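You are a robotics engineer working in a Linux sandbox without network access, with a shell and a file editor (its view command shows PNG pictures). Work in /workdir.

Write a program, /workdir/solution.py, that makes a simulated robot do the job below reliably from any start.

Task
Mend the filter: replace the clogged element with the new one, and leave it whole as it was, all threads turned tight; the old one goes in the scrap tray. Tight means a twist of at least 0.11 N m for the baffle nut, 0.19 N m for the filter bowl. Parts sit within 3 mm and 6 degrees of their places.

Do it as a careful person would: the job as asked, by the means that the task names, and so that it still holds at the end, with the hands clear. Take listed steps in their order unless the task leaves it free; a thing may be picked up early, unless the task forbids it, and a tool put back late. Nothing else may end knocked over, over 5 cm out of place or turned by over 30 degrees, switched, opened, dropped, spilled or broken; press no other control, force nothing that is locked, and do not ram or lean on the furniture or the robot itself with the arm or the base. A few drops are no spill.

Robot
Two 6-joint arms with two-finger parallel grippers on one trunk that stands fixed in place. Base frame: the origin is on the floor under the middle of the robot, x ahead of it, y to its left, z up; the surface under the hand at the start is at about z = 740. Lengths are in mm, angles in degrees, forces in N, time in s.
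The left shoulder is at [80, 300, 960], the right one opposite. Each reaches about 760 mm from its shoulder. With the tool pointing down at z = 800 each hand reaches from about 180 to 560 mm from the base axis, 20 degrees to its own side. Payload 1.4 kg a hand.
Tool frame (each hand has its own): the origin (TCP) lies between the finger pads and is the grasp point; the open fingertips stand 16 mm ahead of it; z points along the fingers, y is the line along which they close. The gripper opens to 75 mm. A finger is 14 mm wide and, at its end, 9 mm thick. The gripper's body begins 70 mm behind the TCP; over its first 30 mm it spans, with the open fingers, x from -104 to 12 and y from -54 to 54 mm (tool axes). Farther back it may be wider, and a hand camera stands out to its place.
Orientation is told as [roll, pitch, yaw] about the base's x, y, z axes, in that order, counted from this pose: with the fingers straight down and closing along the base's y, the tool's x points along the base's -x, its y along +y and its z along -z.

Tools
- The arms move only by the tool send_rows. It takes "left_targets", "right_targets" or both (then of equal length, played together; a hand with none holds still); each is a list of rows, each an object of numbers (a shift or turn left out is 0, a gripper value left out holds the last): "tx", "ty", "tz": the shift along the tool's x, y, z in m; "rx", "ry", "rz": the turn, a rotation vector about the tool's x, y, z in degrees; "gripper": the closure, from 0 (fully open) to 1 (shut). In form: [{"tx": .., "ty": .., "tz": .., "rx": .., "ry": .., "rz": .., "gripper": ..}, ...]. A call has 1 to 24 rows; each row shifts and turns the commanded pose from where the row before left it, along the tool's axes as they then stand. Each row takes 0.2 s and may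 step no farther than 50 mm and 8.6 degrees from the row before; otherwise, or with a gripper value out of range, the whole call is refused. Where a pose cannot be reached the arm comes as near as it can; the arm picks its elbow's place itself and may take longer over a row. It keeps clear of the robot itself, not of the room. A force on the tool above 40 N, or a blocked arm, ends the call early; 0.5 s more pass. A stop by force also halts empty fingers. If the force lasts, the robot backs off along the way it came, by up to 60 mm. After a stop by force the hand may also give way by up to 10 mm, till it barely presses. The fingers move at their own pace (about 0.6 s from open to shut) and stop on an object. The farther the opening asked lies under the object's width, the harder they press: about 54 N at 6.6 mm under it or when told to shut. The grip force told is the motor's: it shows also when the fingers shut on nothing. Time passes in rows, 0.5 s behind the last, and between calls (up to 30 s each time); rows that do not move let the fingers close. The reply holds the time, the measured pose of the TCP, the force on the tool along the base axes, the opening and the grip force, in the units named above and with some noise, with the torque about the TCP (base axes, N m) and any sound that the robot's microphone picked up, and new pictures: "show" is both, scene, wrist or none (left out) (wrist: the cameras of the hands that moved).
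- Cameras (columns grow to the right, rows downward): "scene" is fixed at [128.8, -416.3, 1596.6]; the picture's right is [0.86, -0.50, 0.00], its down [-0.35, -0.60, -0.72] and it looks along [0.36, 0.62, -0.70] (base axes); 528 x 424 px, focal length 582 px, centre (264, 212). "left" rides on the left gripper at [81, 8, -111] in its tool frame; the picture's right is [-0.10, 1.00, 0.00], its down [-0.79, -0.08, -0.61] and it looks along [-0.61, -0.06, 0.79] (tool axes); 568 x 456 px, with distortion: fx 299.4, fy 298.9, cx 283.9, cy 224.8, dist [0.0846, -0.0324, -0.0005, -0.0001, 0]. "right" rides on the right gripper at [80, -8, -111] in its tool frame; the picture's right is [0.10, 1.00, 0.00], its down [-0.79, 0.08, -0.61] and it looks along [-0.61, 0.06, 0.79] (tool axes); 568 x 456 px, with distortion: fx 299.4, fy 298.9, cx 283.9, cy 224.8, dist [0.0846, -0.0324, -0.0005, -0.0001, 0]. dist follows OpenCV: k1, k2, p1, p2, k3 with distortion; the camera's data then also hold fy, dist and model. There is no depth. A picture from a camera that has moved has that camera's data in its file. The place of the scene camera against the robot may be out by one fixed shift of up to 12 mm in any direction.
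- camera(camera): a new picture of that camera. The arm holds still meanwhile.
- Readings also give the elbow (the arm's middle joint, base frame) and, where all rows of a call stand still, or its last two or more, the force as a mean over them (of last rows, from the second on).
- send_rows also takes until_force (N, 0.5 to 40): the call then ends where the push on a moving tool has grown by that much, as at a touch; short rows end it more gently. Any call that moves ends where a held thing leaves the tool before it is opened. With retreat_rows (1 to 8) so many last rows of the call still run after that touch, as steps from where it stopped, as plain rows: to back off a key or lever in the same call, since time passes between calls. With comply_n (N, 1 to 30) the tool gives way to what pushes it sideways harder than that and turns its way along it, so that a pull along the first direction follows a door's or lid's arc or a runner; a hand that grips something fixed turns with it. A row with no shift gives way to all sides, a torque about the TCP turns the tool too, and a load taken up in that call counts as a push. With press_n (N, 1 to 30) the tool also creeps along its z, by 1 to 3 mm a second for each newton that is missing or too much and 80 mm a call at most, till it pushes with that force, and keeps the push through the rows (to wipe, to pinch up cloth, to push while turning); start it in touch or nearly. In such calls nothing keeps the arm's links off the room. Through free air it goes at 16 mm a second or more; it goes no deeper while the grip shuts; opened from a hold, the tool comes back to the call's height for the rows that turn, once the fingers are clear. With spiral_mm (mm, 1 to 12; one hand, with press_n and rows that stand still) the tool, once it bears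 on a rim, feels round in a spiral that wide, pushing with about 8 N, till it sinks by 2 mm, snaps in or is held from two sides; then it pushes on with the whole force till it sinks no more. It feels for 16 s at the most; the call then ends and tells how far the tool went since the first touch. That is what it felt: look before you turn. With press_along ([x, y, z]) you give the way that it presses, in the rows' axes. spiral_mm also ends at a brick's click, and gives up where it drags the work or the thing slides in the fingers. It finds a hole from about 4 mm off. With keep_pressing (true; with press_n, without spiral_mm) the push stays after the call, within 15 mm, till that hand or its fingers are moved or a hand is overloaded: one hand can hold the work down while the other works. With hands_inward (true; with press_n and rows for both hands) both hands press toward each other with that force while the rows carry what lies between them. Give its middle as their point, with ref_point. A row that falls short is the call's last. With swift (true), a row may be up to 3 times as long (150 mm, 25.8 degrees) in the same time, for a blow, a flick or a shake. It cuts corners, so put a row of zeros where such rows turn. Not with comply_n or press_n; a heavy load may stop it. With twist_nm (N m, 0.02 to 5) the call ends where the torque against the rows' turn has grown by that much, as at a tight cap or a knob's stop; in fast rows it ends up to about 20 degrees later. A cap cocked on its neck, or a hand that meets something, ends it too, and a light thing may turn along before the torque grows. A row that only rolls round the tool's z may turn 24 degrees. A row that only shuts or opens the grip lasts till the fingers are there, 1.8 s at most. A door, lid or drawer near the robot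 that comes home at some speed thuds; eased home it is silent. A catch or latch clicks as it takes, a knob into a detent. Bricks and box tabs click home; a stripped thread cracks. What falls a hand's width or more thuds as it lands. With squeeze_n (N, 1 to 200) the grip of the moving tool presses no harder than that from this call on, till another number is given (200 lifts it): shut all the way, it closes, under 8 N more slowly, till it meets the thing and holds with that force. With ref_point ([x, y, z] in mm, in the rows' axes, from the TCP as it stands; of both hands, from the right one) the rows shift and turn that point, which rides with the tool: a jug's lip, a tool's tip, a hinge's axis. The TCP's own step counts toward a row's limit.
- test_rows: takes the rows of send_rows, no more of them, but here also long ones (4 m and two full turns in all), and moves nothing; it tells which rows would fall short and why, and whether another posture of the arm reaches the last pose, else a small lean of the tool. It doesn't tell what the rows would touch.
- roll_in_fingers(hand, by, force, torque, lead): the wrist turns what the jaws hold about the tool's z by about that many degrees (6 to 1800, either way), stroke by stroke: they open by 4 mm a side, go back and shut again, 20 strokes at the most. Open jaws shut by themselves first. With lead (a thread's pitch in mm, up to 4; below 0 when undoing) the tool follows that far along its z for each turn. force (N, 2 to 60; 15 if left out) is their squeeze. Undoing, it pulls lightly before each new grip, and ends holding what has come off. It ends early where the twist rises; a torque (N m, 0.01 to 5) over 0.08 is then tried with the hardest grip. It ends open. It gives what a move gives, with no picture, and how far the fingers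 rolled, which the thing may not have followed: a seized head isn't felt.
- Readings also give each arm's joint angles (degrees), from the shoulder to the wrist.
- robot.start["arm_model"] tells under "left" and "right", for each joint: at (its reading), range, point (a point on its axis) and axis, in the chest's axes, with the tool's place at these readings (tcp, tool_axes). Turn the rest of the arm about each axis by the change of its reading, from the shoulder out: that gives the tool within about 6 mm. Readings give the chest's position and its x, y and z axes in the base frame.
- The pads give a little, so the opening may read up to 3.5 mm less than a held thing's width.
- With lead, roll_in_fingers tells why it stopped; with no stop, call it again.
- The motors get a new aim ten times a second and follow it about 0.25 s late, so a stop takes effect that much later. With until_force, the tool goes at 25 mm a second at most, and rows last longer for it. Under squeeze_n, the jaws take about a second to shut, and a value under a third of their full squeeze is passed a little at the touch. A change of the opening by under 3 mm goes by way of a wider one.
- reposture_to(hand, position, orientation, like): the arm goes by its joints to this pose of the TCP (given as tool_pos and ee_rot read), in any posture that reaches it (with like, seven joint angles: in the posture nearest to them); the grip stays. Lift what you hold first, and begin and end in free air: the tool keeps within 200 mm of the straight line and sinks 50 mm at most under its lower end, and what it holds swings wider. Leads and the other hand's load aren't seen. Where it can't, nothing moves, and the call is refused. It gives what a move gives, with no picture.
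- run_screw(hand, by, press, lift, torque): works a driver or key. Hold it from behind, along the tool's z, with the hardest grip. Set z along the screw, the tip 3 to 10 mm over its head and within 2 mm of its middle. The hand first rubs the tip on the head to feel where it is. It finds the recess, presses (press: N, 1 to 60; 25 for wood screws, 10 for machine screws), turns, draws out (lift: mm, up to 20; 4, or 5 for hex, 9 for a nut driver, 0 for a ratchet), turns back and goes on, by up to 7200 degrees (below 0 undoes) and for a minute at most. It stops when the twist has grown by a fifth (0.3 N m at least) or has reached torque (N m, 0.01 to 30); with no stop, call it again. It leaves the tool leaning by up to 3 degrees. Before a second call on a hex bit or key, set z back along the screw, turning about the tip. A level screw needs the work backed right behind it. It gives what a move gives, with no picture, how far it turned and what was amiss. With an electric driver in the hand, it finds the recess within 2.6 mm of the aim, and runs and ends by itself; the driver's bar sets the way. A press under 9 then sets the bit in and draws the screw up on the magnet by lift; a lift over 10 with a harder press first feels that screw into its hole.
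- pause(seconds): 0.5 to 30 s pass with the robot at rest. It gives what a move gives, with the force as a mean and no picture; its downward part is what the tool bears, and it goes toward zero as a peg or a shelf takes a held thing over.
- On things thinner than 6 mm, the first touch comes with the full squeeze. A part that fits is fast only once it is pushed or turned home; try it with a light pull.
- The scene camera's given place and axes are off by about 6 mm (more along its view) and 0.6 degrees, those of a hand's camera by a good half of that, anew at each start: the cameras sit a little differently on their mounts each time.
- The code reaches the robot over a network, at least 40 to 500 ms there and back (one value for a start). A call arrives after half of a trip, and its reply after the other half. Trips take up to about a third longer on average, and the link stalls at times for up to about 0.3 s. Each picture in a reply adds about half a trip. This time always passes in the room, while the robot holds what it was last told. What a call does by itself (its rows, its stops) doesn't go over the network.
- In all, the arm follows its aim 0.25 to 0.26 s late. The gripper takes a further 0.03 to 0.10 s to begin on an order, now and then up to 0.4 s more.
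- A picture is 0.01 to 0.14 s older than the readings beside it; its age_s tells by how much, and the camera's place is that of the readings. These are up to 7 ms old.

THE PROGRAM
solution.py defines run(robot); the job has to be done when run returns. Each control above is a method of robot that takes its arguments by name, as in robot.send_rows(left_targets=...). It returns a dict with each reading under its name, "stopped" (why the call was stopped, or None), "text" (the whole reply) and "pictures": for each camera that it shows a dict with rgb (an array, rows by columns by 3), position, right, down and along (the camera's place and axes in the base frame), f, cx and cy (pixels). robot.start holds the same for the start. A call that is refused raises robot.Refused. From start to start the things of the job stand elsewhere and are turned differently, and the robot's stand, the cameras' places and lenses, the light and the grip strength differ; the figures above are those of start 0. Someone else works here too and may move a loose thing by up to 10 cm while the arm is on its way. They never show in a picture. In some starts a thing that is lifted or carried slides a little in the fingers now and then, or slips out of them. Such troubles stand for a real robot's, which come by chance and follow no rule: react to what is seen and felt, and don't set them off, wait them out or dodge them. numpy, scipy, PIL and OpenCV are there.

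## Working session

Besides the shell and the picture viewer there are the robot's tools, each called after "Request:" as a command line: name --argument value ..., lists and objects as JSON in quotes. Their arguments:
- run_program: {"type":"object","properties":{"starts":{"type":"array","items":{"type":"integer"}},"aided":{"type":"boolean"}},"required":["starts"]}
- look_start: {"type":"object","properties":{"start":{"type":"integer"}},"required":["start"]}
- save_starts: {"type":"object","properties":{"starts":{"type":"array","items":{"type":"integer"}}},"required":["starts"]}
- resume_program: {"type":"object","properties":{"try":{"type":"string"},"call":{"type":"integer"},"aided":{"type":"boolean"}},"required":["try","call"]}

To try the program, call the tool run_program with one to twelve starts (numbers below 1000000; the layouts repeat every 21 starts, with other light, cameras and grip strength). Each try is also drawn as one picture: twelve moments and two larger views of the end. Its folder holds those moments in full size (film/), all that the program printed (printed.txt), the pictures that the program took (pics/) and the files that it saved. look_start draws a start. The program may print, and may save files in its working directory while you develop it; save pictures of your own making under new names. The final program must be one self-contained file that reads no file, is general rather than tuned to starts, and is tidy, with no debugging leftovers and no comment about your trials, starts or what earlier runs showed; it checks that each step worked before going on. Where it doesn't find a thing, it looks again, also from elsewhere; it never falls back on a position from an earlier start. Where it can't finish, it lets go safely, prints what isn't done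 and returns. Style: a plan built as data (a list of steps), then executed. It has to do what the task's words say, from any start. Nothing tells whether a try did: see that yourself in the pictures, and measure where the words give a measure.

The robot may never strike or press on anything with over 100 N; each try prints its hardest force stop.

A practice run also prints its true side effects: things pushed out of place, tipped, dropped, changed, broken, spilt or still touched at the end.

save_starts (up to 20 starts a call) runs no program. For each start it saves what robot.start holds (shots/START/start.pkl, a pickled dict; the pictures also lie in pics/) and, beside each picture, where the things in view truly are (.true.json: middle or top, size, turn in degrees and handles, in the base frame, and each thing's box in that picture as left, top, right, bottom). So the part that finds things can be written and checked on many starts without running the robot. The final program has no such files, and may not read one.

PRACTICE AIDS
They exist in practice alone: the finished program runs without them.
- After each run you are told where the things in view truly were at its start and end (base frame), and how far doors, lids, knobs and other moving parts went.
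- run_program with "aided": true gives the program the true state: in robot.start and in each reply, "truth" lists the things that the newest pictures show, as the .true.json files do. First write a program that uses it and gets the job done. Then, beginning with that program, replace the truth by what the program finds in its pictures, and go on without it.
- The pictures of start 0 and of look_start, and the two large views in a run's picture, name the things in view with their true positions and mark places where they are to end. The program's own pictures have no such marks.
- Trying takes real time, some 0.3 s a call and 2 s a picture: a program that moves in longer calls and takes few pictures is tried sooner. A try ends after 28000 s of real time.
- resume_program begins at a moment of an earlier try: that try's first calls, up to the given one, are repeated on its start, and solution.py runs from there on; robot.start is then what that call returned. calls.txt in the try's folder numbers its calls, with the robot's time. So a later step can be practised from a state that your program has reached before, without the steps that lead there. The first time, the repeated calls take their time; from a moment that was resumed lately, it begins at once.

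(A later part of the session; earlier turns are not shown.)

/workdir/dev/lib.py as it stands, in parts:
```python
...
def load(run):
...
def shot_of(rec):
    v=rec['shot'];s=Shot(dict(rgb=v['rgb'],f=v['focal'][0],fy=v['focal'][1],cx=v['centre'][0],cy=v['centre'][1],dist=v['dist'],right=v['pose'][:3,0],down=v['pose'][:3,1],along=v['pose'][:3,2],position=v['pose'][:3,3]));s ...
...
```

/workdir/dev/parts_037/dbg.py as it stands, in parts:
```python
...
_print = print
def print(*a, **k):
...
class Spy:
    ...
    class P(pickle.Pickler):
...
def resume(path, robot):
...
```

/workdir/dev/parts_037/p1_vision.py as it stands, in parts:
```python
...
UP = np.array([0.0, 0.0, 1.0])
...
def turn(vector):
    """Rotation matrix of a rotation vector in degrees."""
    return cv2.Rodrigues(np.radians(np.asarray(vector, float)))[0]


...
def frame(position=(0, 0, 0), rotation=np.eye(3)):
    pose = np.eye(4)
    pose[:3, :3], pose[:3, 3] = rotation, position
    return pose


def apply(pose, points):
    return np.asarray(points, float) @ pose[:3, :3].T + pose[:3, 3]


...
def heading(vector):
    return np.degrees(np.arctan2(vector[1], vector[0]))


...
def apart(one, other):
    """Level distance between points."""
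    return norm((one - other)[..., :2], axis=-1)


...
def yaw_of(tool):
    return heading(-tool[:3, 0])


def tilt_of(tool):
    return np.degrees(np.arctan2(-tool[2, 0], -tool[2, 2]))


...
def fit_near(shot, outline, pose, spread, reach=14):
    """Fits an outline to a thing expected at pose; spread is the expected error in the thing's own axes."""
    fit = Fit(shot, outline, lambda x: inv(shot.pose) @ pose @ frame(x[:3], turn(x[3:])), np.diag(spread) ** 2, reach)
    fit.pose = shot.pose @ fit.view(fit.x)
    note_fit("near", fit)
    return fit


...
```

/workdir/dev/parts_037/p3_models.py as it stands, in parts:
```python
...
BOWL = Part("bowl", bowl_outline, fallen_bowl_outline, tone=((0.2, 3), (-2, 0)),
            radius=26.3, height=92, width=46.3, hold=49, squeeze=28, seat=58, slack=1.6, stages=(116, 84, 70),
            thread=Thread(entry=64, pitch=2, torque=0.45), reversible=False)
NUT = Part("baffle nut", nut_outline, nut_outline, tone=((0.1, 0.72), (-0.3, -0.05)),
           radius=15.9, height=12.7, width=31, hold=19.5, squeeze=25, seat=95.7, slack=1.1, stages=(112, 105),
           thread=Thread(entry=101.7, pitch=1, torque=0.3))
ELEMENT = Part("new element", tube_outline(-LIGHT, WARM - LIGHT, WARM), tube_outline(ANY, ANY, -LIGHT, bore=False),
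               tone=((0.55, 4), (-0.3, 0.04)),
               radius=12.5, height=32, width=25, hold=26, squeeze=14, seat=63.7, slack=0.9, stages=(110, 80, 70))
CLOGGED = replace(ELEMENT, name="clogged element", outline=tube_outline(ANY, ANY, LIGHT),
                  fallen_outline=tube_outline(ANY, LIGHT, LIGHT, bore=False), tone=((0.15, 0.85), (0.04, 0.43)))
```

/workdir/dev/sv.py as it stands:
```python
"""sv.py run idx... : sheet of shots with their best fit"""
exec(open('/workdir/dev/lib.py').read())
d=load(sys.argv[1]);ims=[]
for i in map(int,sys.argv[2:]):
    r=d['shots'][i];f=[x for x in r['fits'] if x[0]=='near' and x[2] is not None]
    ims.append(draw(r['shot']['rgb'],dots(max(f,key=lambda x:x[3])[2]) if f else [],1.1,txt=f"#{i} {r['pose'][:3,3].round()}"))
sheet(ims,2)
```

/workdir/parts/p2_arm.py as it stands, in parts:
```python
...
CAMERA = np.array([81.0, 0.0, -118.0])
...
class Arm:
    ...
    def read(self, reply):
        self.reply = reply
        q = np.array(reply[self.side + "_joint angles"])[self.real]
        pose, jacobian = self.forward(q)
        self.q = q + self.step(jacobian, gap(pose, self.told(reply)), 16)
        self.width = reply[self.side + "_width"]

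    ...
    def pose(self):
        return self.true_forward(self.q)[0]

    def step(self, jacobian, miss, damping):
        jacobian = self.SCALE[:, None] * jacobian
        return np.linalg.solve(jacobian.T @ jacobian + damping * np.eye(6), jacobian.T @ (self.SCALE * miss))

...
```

View /workdir/dev/y.png

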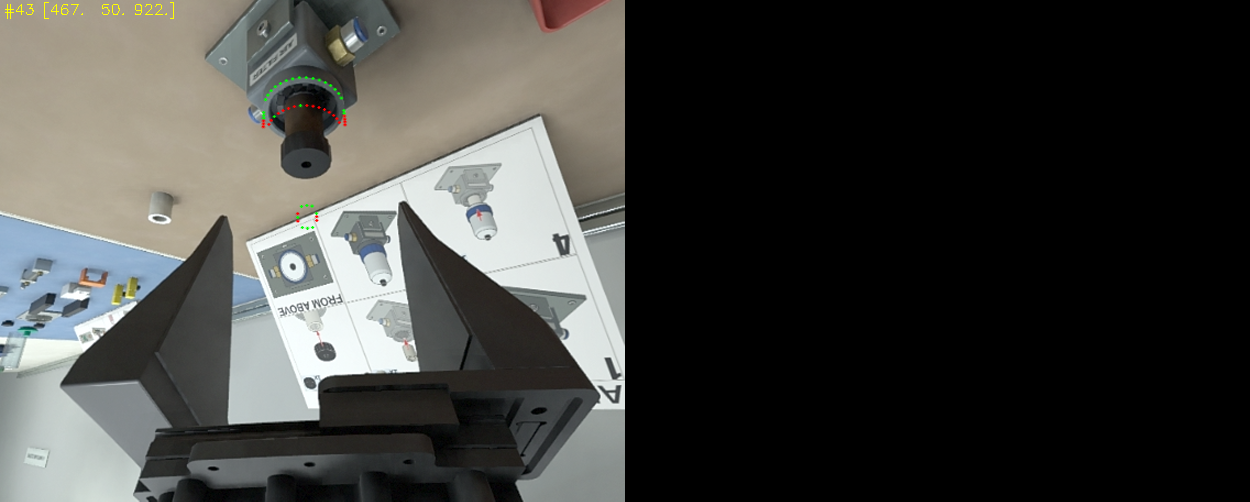

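```bash
cd /workdir && python3 - <<'EOF'
import glob,re,collections
S=collections.defaultdict(list)
for f in glob.glob('runs/03[0-9]_*/debug.txt')+glob.glob('runs/02[89]_*/debug.txt'):
    L=open(f).read().split('\n');step=''
    for i,l in enumerate(L):
        if l.startswith('====='): step=l
        if l.strip().startswith('seated'):
            m=re.search(r'near.*share=([\d.]+)',L[i-1])
            S[step.split('_')[0][6:]].append(float(m.group(1)) if m else 0)
for k,v in S.items(): print(k,len(v),sorted(v)[:12],'median',sorted(v)[len(v)//2])
EOF
grep -l "leant on" runs/0[23]*/debug.txt runs/0[23]*/printed.txt; grep -h "leant on" runs/0[23]*/debug.txt | cut -c1-220 | head -20; ls runs/039_start66/film; python3 - <<'EOF'
exec(open('/workdir/dev/lib.py').read())
d=load('039_start66')
for r in d['log']:
    if 'leant' in r['reply']['text']: _print(r['reply']['text']);break
EOF
```

```text
fit the new element 4 33 [0.79, 0.86, 0.86, 0.88, 0.88, 0.88, 0.88, 0.89, 0.89, 0.89, 0.89, 0.91] median 0.91
screw the baffle nut on 5 31 [0.9, 0.9, 0.92, 0.92, 0.94, 0.94, 0.96, 0.96, 0.96, 0.98, 0.98, 0.98] median 0.98
screw the bowl on 6 30 [0.81, 0.82, 0.83, 0.87, 0.87, 0.87, 0.88, 0.9, 0.9, 0.91, 0.92, 0.92] median 0.94
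runs/030_start17/debug.txt
runs/030_start18/debug.txt
runs/037_start74/debug.txt
runs/039_start66/debug.txt
  249 t=603.6 l p=[384.04 341.35 881.63] lead=[ 0.4   0.7   0.78 -0.86  0.58 -0.4 ] F=[0.1, 0.5, 0.1] T=[-0.01, 0.03, 0.04] w=23.7 g=12.2  ['the left forearm leant on something, up to 7 N']
  252 t=606.6 l p=[406.64 317.54 880.58] lead=[ 0.42  0.85  0.62 -0.95 -0.97  0.78] F=[0.7, 0.1, 1.1] T=[0.04, 0.01, -0.02] w=23.7 g=11.7  ['the left forearm leant on something, up to 7 N']
  258 t=621.7 l p=[412.38 344.16 880.07] lead=[-0.28  0.59  0.74 -0.96 -0.68  0.81] F=[0.2, -0.3, 0.0] T=[-0.02, 0.01, 0.0] w=23.7 g=11.5  ['the left forearm leant on something, up to 6 N']
  261 t=626.0 l p=[382.94 340.8  882.12] lead=[ 0.32  0.98  0.49 -0.84  0.37 -0.48] F=[-0.3, 0.8, 0.1] T=[-0.02, 0.01, 0.03] w=23.7 g=11.9  ['the left forearm leant on something, up to 7 N']
  282 t=662.9 l p=[409.38 343.98 881.38] lead=[-0.1   1.05  0.24 -1.32 -0.77  0.72] F=[-0.8, -0.4, 0.2] T=[0.02, 0.06, -0.02] w=23.7 g=12.1  ['the left forearm leant on something, up to 6 N']
  285 t=667.1 l p=[383.27 342.02 881.97] lead=[ 0.48  0.79  0.74 -0.95  0.37 -0.26] F=[-0.3, 0.9, 0.8] T=[-0.06, 0.05, 0.02] w=23.7 g=12.4  ['the left forearm leant on something, up to 5 N']
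  306 t=706.1 l p=[411.92 343.86 880.51] lead=[-0.31  0.67  0.7  -1.1  -0.78  0.63] F=[0.0, 0.0, 1.1] T=[0.0, 0.0, -0.03] w=23.7 g=12.3  ['the left forearm leant on something, up to 5 N']
  321 t=729.6 l p=[411.03 344.28 880.78] lead=[-0.22  0.9   0.46 -1.06 -0.3   0.57] F=[-0.2, -0.4, 0.5] T=[0.02, 0.05, -0.05] w=23.7 g=12.5  ['the left forearm leant on something, up to 6 N']
  324 t=733.9 l p=[383.99 341.51 883.05] lead=[ 0.35  1.08  0.67 -0.82  0.33 -0.6 ] F=[0.4, -0.5, 0.6] T=[-0.04, 0.02, -0.03] w=23.7 g=11.5  ['the left forearm leant on something, up to 4 N']
  336 t=753.6 l p=[412.72 344.12 880.14] lead=[-0.31  0.41  1.01 -1.21 -0.72  0.78] F=[0.0, 0.5, -0.3] T=[0.0, 0.02, 0.0] w=23.7 g=11.8  ['the left forearm leant on something, up to 9 N']
  339 t=757.9 l p=[384.37 340.66 882.41] lead=[ 0.17  0.63  1.1  -1.19  0.31 -0.5 ] F=[0.3, 0.3, 0.6] T=[-0.02, 0.0, 0.02] w=23.7 g=11.6  ['the left forearm leant on something, up to 5 N']
  354 t=782.9 l p=[384.09 340.82 882.38] lead=[ 0.28  0.87  0.71 -0.84  0.44 -0.61] F=[-0.4, 0.7, 1.0] T=[-0.05, 0.01, 0.03] w=23.7 g=11.8  ['the left forearm leant on something, up to 4 N']
  369 t=806.9 l p=[384.11 340.75 882.55] lead=[ 0.28  0.98  0.61 -0.74  0.46 -0.64] F=[0.7, -0.5, 0.6] T=[-0.07, 0.04, 0.0] w=23.7 g=12.0  ['the left forearm leant on something, up to 6 N']
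  381 t=825.0 l p=[411.25 343.85 880.68] lead=[-0.26  0.91  0.38 -0.94 -0.8   0.55] F=[0.3, -0.6, 0.7] T=[-0.03, 0.03, 0.0] w=23.7 g=11.6  ['the left forearm leant on something, up to 4 N']
  384 t=828.9 l p=[383.74 341.23 882.43] lead=[ 0.35  0.89  0.69 -0.9   0.36 -0.65] F=[0.4, 0.7, 0.1] T=[-0.04, 0.02, 0.03] w=23.7 g=11.8  ['the left forearm leant on something, up to 8 N']
  67 t=168.3 l p=[563.39 210.84 859.26] lead=[ 0.21  0.95  0.44 -0.42 -0.01  0.25] F=[-0.8, 0.5, 0.3] T=[-0.01, 0.03, -0.04] w=45.7 g=25.0  ['the left forearm leant on something, up to 18 N']
  73 t=179.9 l p=[401.38 -28.37 922.94] lead=[-0.08  1.04 -0.91  0.63  0.37  0.64] F=[-1.8, 1.3, -1.1] T=[-0.03, 0.0, -0.02] w=74.9 g=0.1  ['the left forearm leant on something, up to 5 N']
  83 t=206.1 l p=[558.42 246.11 854.96] lead=[-0.08  1.97  0.78 -1.37 -0.83 -0.68] F=[-1.6, -0.2, 0.6] T=[0.02, 0.04, 0.02] w=74.9 g=0.1  ['the left forearm leant on something, up to 11 N']
  85 t=209.9 l p=[559.37 246.42 777.05] lead=[-0.41  1.34  0.63 -0.15 -0.83 -0.2 ] F=[-0.3, 0.8, 0.6] T=[0.05, -0.01, -0.01] w=74.9 g=0.1  ['the left forearm leant on something, up to 14 N']
  176 t=499.7 r p=[ 360.54 -205.25  804.21] lead=[-0.47  1.76 -0.16 -0.15 -1.3  -0.35] F=[-1.4, 0.0, 1.7] T=[-0.1, 0.02, -0.04] w=45.9 g=26.6  ['the right forearm leant on something, up to 15 N']
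00_0s.png
01_19s.png
02_41s.png
03_65s.png
04_85s.png
05_106s.png
06_127s.png
07_163s.png
08_195s.png
09_251s.png
10_315s.png
11_359s.png
time: 112.7
left_tool_pos: [455.0, 97.6, 782.4]
left_ee_rot: [1.2, 33.0, -142.0]
left_force: [-1.5, 2.5, 1.9]
left_mean force: [-1.22, 2.18, 3.3]
left_ft_torque: [0.11, 0.11, -0.04]
left_width: 54.2
left_grasp_force: 0.1
left_joint angles: [43.5, 46.1, 0.0, 100.7, 26.3, 122.4, -100.8]
left_elbow: [214.2, 157.2, 1142.8]
right_tool_pos: [232.2, -354.3, 1000.3]
right_ee_rot: [0.0, -15.3, -0.1]
right_force: [0.0, 0.6, 0.4]
right_mean force: [-0.18, 0.42, 0.23]
right_ft_torque: [0.02, -0.02, -0.01]
right_width: 75.0
right_grasp_force: 0.0
right_joint angles: [-17.6, -24.2, 0.0, 118.1, 71.4, 85.5, -16.9]
right_elbow: [-24.1, -273.0, 1201.6]
left joints allow a turn about the tool's z of: [10.0, -230.0]
the left forearm leant on something, up to 23 N
chest position: [-0.3, 0.4, 960.0]
chest axes: [[1.0, 0.0, 0.0005], [0.0, 1.0, -0.0004], [-0.0005, 0.0004, 1.0]]
```

View /workdir/runs/039_start66/film.png

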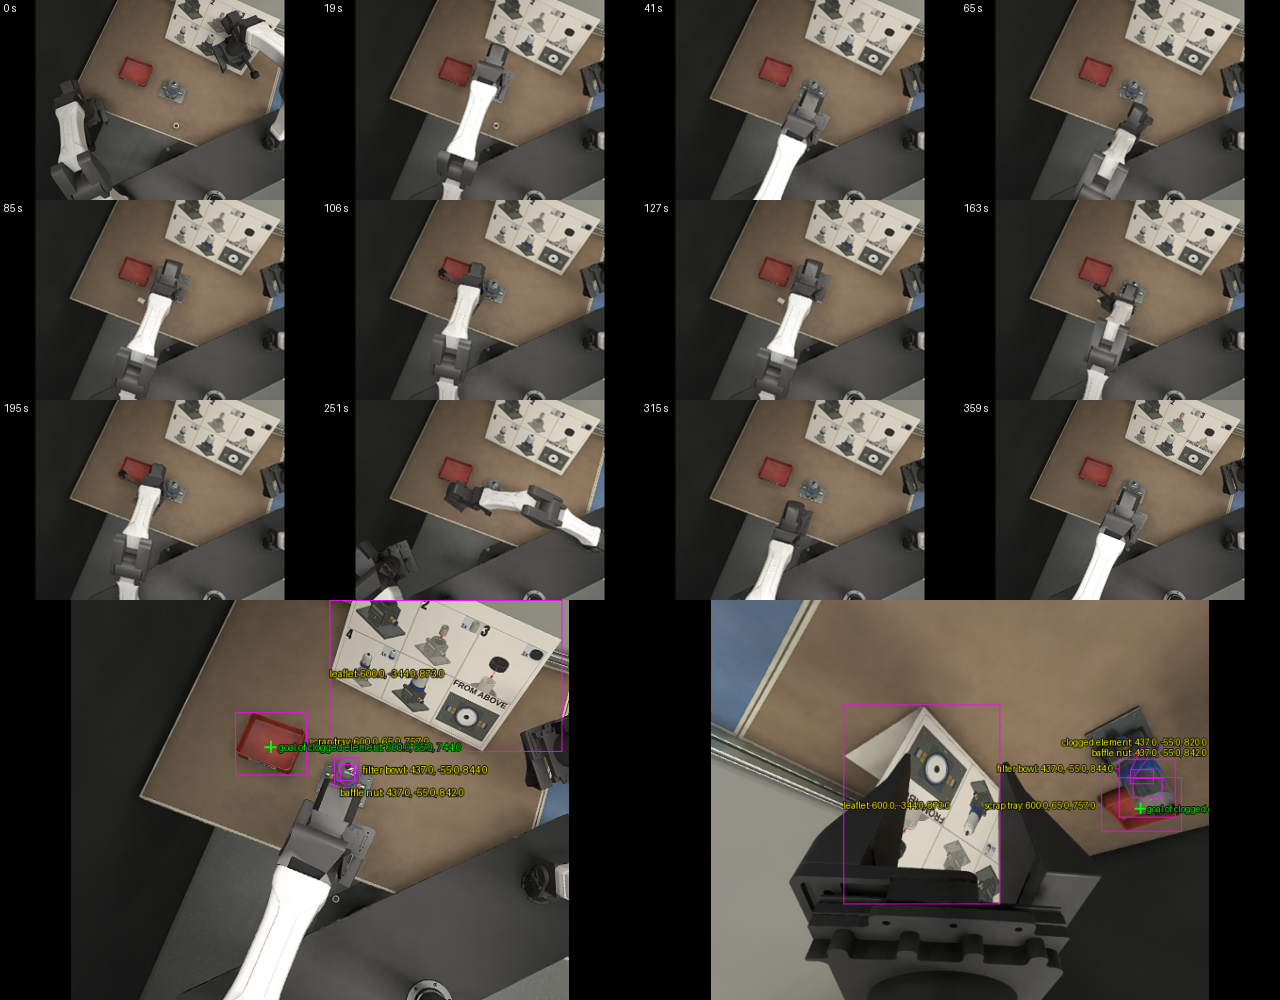

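```bash
cd /workdir && sed -n 322,347p runs/039_start66/debug.txt | cut -c1-200; python3 - <<'EOF'
exec(open('/workdir/dev/lib.py').read())
d=load('039_start66');_print(len(d['shots']))
for i,r in list(enumerate(d['shots']))[-6:]: _print(i,r['time'],[ (t['centre'],t['tilt']) for t in r['truth'] or [] if t['name']=='element' and 'centre' in t])
EOF
n=$(python3 -c "
exec(open('/workdir/dev/lib.py').read())
k=len(load('039_start66')['shots']);_print(*range(k-4,k))"); python3 dev/sv.py 039_start66 $n
```

```text
  fit#46 near x=[-2.04  0.03  0.8   0.48  4.22 -0.  ] share=0.77 n=27 merit=0.66
  152 t=340.0 l p=[359.87  52.83 774.87] lead=[ 0.58  1.33 -1.01 -0.72 -0.    0.84] F=[-0.3, 1.0, -0.6] T=[0.0, 0.01, 0.01] w=0.3 g=0.0 stopped in row 6 (left hand): the held thing left the tool; the 
Trouble at 'aside': the left arm stopped: stopped in row 6 (left hand): the held thing left the tool; the commanded pose is now the measured one.
  154 t=342.5 l p=[360.06  53.1  774.87] lead=[ 0.03 -0.    0.    0.   -0.    0.01] F=[0.4, 0.0, 0.3] T=[0.0, 0.01, 0.01] w=0.3 g=0.0  
  155 t=344.2 l p=[360.35  53.47 774.72] lead=[ 0.05 -0.03  0.01  0.01 -0.06 -0.02] F=[0.3, -0.4, 0.3] T=[0.0, -0.02, -0.02] w=54.6 g=0.1  
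  156 t=348.5 l p=[404.67 -22.33 903.13] lead=[ 0.51  1.2  -1.13 -0.38  0.56  0.73] F=[-1.3, 1.8, 0.0] T=[0.01, 0.02, -0.05] w=74.8 g=0.1  
  fit#47 locate x=[ 0.9   1.27 -0.42  0.26  0.23  0.22] share=1.00 n=75 merit=0.96
  158 t=352.3 l p=[283.45 114.12 992.1 ] lead=[-0.45 -0.28  0.5   0.76  0.18 -0.67] F=[1.2, -0.6, 0.1] T=[0.0, -0.01, 0.04] w=74.8 g=0.0  
  fit#48 locate x=[-1.17 -1.21  0.84 -0.38 -0.31 -0.27] share=0.98 n=132 merit=0.92
  fit#48 near x=[-7.35 -9.29  0.58 -0.34  0.68  8.79] share=0.58 n=14 merit=0.47
  fit#48 near x=[ -2.01 -10.18   2.17   1.45  -1.27  -5.59] share=0.61 n=14 merit=0.48
  fit#48 near x=[-4.23 -6.82  0.63  0.01 -0.   -5.57] share=0.64 n=23 merit=0.53
  fit#48 near x=[-5.08 -9.86  1.77  2.39  0.24 -0.03] share=0.58 n=18 merit=0.50
  160 t=358.3 l p=[261.15  75.61 987.35] lead=[ 0.09  0.62 -0.99  0.33 -0.24 -0.26] F=[-1.2, 1.3, -1.2] T=[-0.04, -0.02, -0.02] w=74.8 g=0.0  
  fit#49 locate x=[ 0.22  1.15 -0.62 -0.01 -0.09  0.32] share=0.99 n=135 merit=0.93
  fit#49 near x=[ 0.43 -3.15  0.52 -0.06 -0.25 20.09] share=0.56 n=22 merit=0.49
  fit#49 near x=[ 2.96 -8.64  3.11  1.87  8.35 36.76] share=0.54 n=26 merit=0.42
  fit#49 near x=[ 2.34 -6.36  1.78 -0.74  6.25 16.5 ] share=0.58 n=28 merit=0.47
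  fit#49 near x=[ 3.34 -0.5   0.59 -0.74  1.1   5.53] share=0.78 n=28 merit=0.68
  fit#49 near x=[-10.63  -3.19  -1.86  -0.1    0.19   3.79] share=0.77 n=17 merit=0.56
  fit#49 near x=[-8.95 -8.87 -0.17  4.37 -2.57 -4.2 ] share=0.62 n=23 merit=0.54
  fit#49 near x=[ -5.46  -1.23  -0.89  -0.61   0.47 -19.35] share=0.78 n=28 merit=0.66
  fit#49 near x=[-12.32  -5.57  -2.89   7.08  -1.35 -29.64] share=0.67 n=32 merit=0.52
    found new element at [ 492.97 -329.35  740.59] axis [0.8 0.6 0. ]
===== aside 5_set_aside t = 358.3 wall 18:38:34 cpu 109 MB 144
CHECKPOINT 5_set_aside_161 call 161
50
44 328.2 [([359.0, 32.0, 779.0], 180)]
45 335.0 [([320.0, 98.0, 872.0], 179)]
46 337.5 [([345.0, 76.0, 812.0], 179)]
47 348.5 [([332.0, 99.0, 753.0], 90)]
48 352.3 [([332.0, 99.0, 753.0], 90)]
49 358.3 [([332.0, 99.0, 753.0], 90)]
```

View /workdir/dev/z.png

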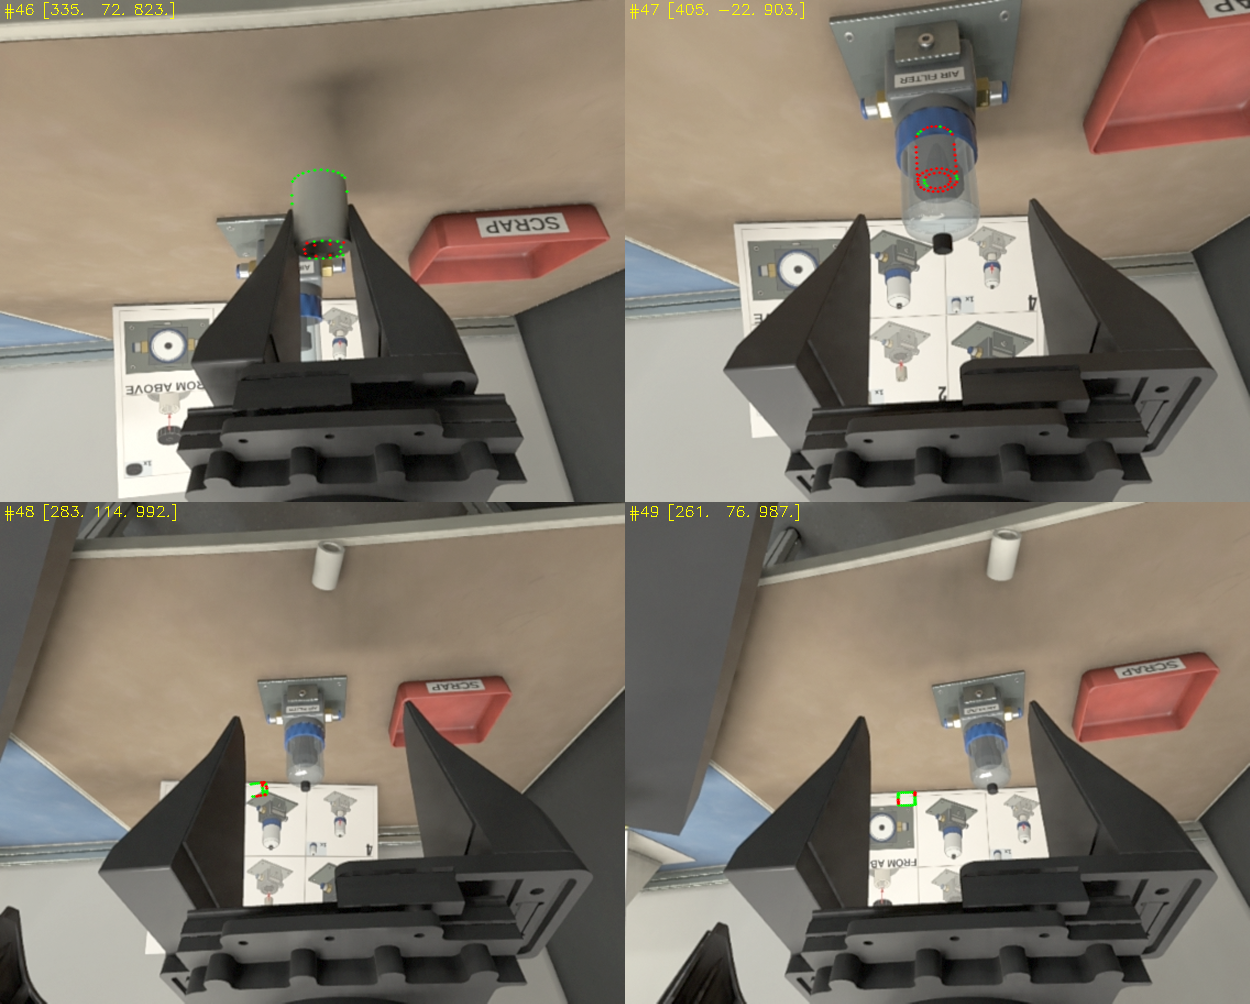

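```bash
cd /workdir && cat > dev/o6.py <<'EOF'
exec(open('/workdir/dev/lib.py').read())
def pivots(arm,q):
    chain=np.eye(4);P=[];A=[]
    for axis,pivot,angle in zip(arm.axes,arm.pivots,q-arm.zero):
        P.append(apply(chain,pivot));A.append(chain[:3,:3]@axis);R=turn(axis*angle);chain=chain@frame(pivot-R@pivot,R)
    return np.array(P),np.array(A),chain@arm.rest
for run in ('039_start66','037_start74','030_start17','030_start18'):
    d=load(run);job=resume(run+'/cp_0_choose_worker.pkl',None)
    for r in d['log']:
        if 'leant' in r['reply']['text']:
            arm=job.arms[r['side']=='right'];P,A,T=pivots(arm,r['q'])
            _print(run,r['side'],r['q'],'yaw',round(yaw_of(T)),'tilt',round(tilt_of(T)),'tcp',T[:3,3],'cam',apply(T,CAMERA),'filter',job.axis);_print(P[2:]);_print(apply(inv(T),P[3:]));break
EOF
python3 dev/o6.py
```

```text
039_start66 left [  43.56   46.08  100.72   26.33  122.38 -100.79] yaw -142 tilt -33 tcp [455.16  97.72 782.28] cam [456.44 101.97 925.34] filter [436.72 -56.52 740.  ]
[[ 212.37  155.12 1143.09]
 [ 346.04   28.13  971.  ]
 [ 380.87   -5.    902.24]
 [ 368.03   33.23  867.9 ]]
[[  -5.18   -7.36 -228.65]
 [ -36.73   38.84 -166.13]
 [ -44.19    0.04 -130.87]]
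037_start74 right [ -6.7   42.1  108.52  48.3   53.37  58.04] yaw -70 tilt -41 tcp [ 360.54 -205.25  804.21] cam [ 362.21 -220.87  946.47] filter [435.12 -55.98 740.  ]
[[ 255.74 -322.97 1155.75]
 [ 427.04 -343.09  971.72]
 [ 440.36 -344.63  888.89]
 [ 396.5  -318.32  874.88]]
[[  -6.5    23.3  -225.6 ]
 [ -64.91   33.48 -166.23]
 [ -44.02   -0.1  -130.9 ]]
030_start17 left [-26.73  36.41  92.53  71.88  62.98  51.52] yaw 84 tilt -34 tcp [381.27 342.83 882.13] cam [ 383.03  340.51 1025.22] filter [497.57  65.06 740.  ]
[[ 217.94  379.48 1172.34]
 [ 421.78  482.1  1065.06]
 [ 431.27  486.95  981.92]
 [ 395.53  450.96  966.49]]
[[ -17.72  -20.67 -231.87]
 [ -68.66  -30.67 -166.06]
 [ -44.08    0.19 -130.65]]
030_start18 left [ -7.07  49.69  78.8   33.5   19.19 -71.72] yaw -79 tilt 72 tcp [563.37 217.79 861.28] cam [532.85 351.74 821.16] filter [436.37 -59.92 740.  ]
[[ 279.64  327.12 1130.87]
 [ 507.02  355.26 1025.36]
 [ 566.94  362.78  967.19]
 [ 537.34  325.49  943.98]]
[[-110.38  -21.97 -190.61]
 [ -56.37   37.41 -166.36]
 [ -44.     -0.1  -131.08]]
```

```bash
cd /workdir && for r in runs/02[5-8]_* runs/03[146]_*; do n=$(grep -c "left the tool\|slipped out" $r/printed.txt); m=$(grep -c "no hand can" $r/printed.txt); [ "$n$m" != 00 ] && echo $r slips $n nohand $m $(grep -h "left the tool\|slipped out" $r/printed.txt | cut -d"'" -f2 | tr '\n' ';') $(tail -1 $r/printed.txt | cut -c1-40); done; ls -d runs/02[5-8]_* runs/03[146]_* | wc -l; grep -h -A25 "left the tool" runs/03[14]_*/debug.txt | grep "found\|left the tool" | grep -v "^Trouble" | cut -c1-110
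```

```text
runs/026_start11 slips 1 nohand 0 scrap the clogged element; The filter is mended.
runs/028_start15 slips 2 nohand 0 unscrew the baffle nut;let go safely; Not done: screw the bowl on; take the ha
runs/028_start18 slips 0 nohand 5 Not done: fit the new element; screw the
runs/031_start24 slips 0 nohand 5 Not done: fit the new element; screw the
runs/034_start36 slips 1 nohand 0 fit the new element; The filter is mended.
runs/036_start112 slips 1 nohand 0 fit the new element; The filter is mended.
63
  208 t=544.1 l p=[348.2  -32.04 917.4 ] lead=[-2.57  6.45 -8.35 -0.06 12.15 20.34] F=[1.3, -0.9, 0.6] T=[0.04
    found new element at [332.47 -29.01 738.69] axis [0. 0. 1.]
```

```bash
cd /workdir && python3 - <<'EOF'
import glob,re,collections
S=collections.defaultdict(list)
for f in glob.glob('runs/03[1-9]_*/debug.txt'):
    L=open(f).read().split('\n')
    for i,l in enumerate(L):
        if l.startswith('=====') and re.search(r'\d_take_off ',l):
            for j in range(i+1,min(i+12,len(L)-1)):
                if 'locate' in L[j] and 'locate' not in L[j+1]:
                    m=re.search(r'near.*share=([\d.]+)',L[j+1]); S[l.split('_')[0][6:-2]].append(float(m.group(1)) if m else 0); break
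for k,v in S.items(): print(k,len(v),sorted(v)[:8],'median',sorted(v)[len(v)//2])
EOF
grep -n "bare_round\|spot_part(" parts/*.py; diff dev/parts_037/p5_job.py parts/p5_job.py | head -80
```

```text
unscrew the bowl 25 [0.89, 0.91, 0.91, 0.91, 0.91, 0.93, 0.93, 0.93] median 0.95
unscrew the baffle nut 24 [0.92, 0.92, 0.92, 0.94, 0.94, 0.96, 0.96, 0.96] median 0.98
scrap the clogged element 24 [0.53, 0.58, 0.58, 0.58, 0.59, 0.59, 0.62, 0.62] median 0.66
off bowl 14 [0.91, 0.91, 0.91, 0.93, 0.95, 0.95, 0.95, 0.96] median 0.96
off baffle nut 1 [0.98] median 0.98
off clogged element 1 [0.69] median 0.69
parts/p1_vision.py:208:    def bare_round(self, spots, radius):
parts/p1_vision.py:332:        wanted &= shot.bare_round(spots, room)
parts/p4_bench.py:41:    signs = fit.share > 0.75 and fit.count > 26, shot.bare_round(part.spot_under(fit.pose), part.room(pose))
parts/p4_bench.py:55:def spot_part(shot, part, fallen=False):
parts/p4_bench.py:99:            pose = spot_part(shot, part) if fit is None else fit.pose if fit.share > 0.8 else None
parts/p5_job.py:137:        pose = self.hunt(part.name, lambda shot: spot_part(shot, part, fallen=True), bench.spots.get(part))
parts/p5_job.py:169:                tray, element = bench.spot_tray(shot), spot_part(shot, ELEMENT)
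73c73
<     def best_pose(self, part, options):
---
>     def best_pose(self, part, options, width):
79c79
<             room = self.bench.clearance(heights, poses, part.opening)
---
>             room = self.bench.clearance(heights, poses, width)
195c195
<         if abs(arm.width - part.width) > 5:
---
>         if not part.width - 5 < arm.width < 2 * part.radius + 5:
207,209c207,210
<         for arm, (tilt, cost) in product(self.arms, ((TILT, 0), (20, 7), (38, 12), (0, 60), (-12, 60), (-25, 60))):
<             if tilt <= 0 or self.can_fit(arm, part, tilt) and (not part.thread or self.can_fit(arm, part, TILT)):
<                 options += [(cost + 0.05 * abs(swing) + 6 * (arm is not self.worker), arm,
---
>         cheap, dear = {TILT: 0, 20: 7, 38: 12}, (48, 0, -12, -25)
>         for arm, tilt in product(self.arms, (*cheap, *dear)):
>             if tilt in dear or self.can_fit(arm, part, tilt) and (not part.thread or self.can_fit(arm, part, TILT)):
>                 options += [(cheap.get(tilt, 60) + 0.05 * abs(swing) + 6 * (arm is not self.worker), arm,
215,217c216,218
<         middle, options = apply(pose, part.height / 2 * UP), []
<         for arm, side, tilt in product(self.arms, (1, -1), range(-35, 46, 10)):
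<             yaw = heading(side * pose[:3, 2])
---
>         options = []
>         for arm, side, tilt, share in product(self.arms, (1, -1), range(-35, 46, 10), (0.4, 0.5, 0.65)):
>             point, yaw = apply(pose, share * part.height * UP), heading(side * pose[:3, 2])
219,220c220,221
<             options.append((3 * strain + 0.1 * abs(wrapped(yaw - arm.radial(middle))), arm,
<                             tool_at(middle, yaw, tilt) @ frame(-7 * UP)))
---
>             options.append((3 * strain + 0.1 * abs(wrapped(yaw - arm.radial(point))) + 25 * (share != 0.5), arm,
>                             tool_at(point, yaw, tilt) @ frame(-7 * UP)))
222a224,232
>     def choose_grasp(self, part, pose):
>         """The arm, its pose and its opening; in a tight place the fingers open less and pass closer to things."""
>         options = self.standing_grasps(part, pose[:3, 3]) if is_upright(pose) else self.lying_grasps(part, pose)
>         for opening, closer in ((part.opening, 0), (part.width + 16, 0), (part.width + 14, 6)):
>             choice = self.best_pose(part, options, opening - 2 * closer)
>             if choice:
>                 return *choice, opening
>         raise Trouble(f"no hand can get at the {part.name}")
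> 
225,230c235,236
<         options = self.standing_grasps(part, pose[:3, 3]) if is_upright(pose) else self.lying_grasps(part, pose)
<         choice = self.best_pose(part, options)
<         if choice is None:
<             raise Trouble(f"no hand can get at the {part.name}")
<         arm, grasp = choice
<         self.travel(arm, hover(grasp, LOOK), jaws=part.opening)
---
>         arm, grasp, opening = self.choose_grasp(part, pose)
>         self.travel(arm, hover(grasp, LOOK), jaws=opening)
288c294
<                                            for swing in range(-90, 91, 15)])
---
>                                            for swing in range(-90, 91, 15)], part.opening)
```

```bash
cd /workdir && cat > dev/o7.py <<'EOF'
exec(open('/workdir/dev/lib.py').read())
import re
note_fit=lambda *a:None
# on_filter shares for absent parts: shots at the first look of put_on (hand holds it) are no use; take the reach_for shots of the other parts
for run in ('034_start42','034_start45','034_start38','034_start41','037_start73','034_start36'):
    d=load(run);job=resume(run+'/cp_0_choose_worker.pkl',None)
    for i,r in enumerate(d['shots']):
        if r['width']>70 and abs(r['pose'][2,3]-903)<25 and apart(r['pose'][:3,3],job.axis)<60:
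            shot=shot_of(r);out=[]
            for part in (CLOGGED,ELEMENT,NUT,BOWL):
                front=turn(heading(job.axis-shot.pose[:3,3])*UP)
                fit=fit_near(shot,part.outline,frame(job.axis+(part.seat+3)*UP,front),[1.5,1.5,4,1.5,1.5,0.01]);out.append(round(float(fit.share),2))
            on=[t['name'] for t in r['truth'] or [] if 'centre' in t and t['centre'][2]>800 and apart(np.array(t['centre']),job.axis)<15]
            _print(run,i,r['pose'][2,3].round(),'clogged/element/nut/bowl',out,on)
EOF
OMP_NUM_THREADS=1 python3 dev/o7.py 2>&1 | grep -v "'filter bowl'" | head -40
```

```text
037_start73 26 926.0 clogged/element/nut/bowl [0.72, 0.3, 0.23, 0.34] ['clogged element']
037_start73 33 926.0 clogged/element/nut/bowl [0.64, 0.28, 0.35, 0.41] ['clogged element']
037_start73 47 903.0 clogged/element/nut/bowl [0.25, 0.17, 0.31, 0.23] []
034_start36 42 900.0 clogged/element/nut/bowl [0.23, 0.16, 0.25, 0.32] []
```

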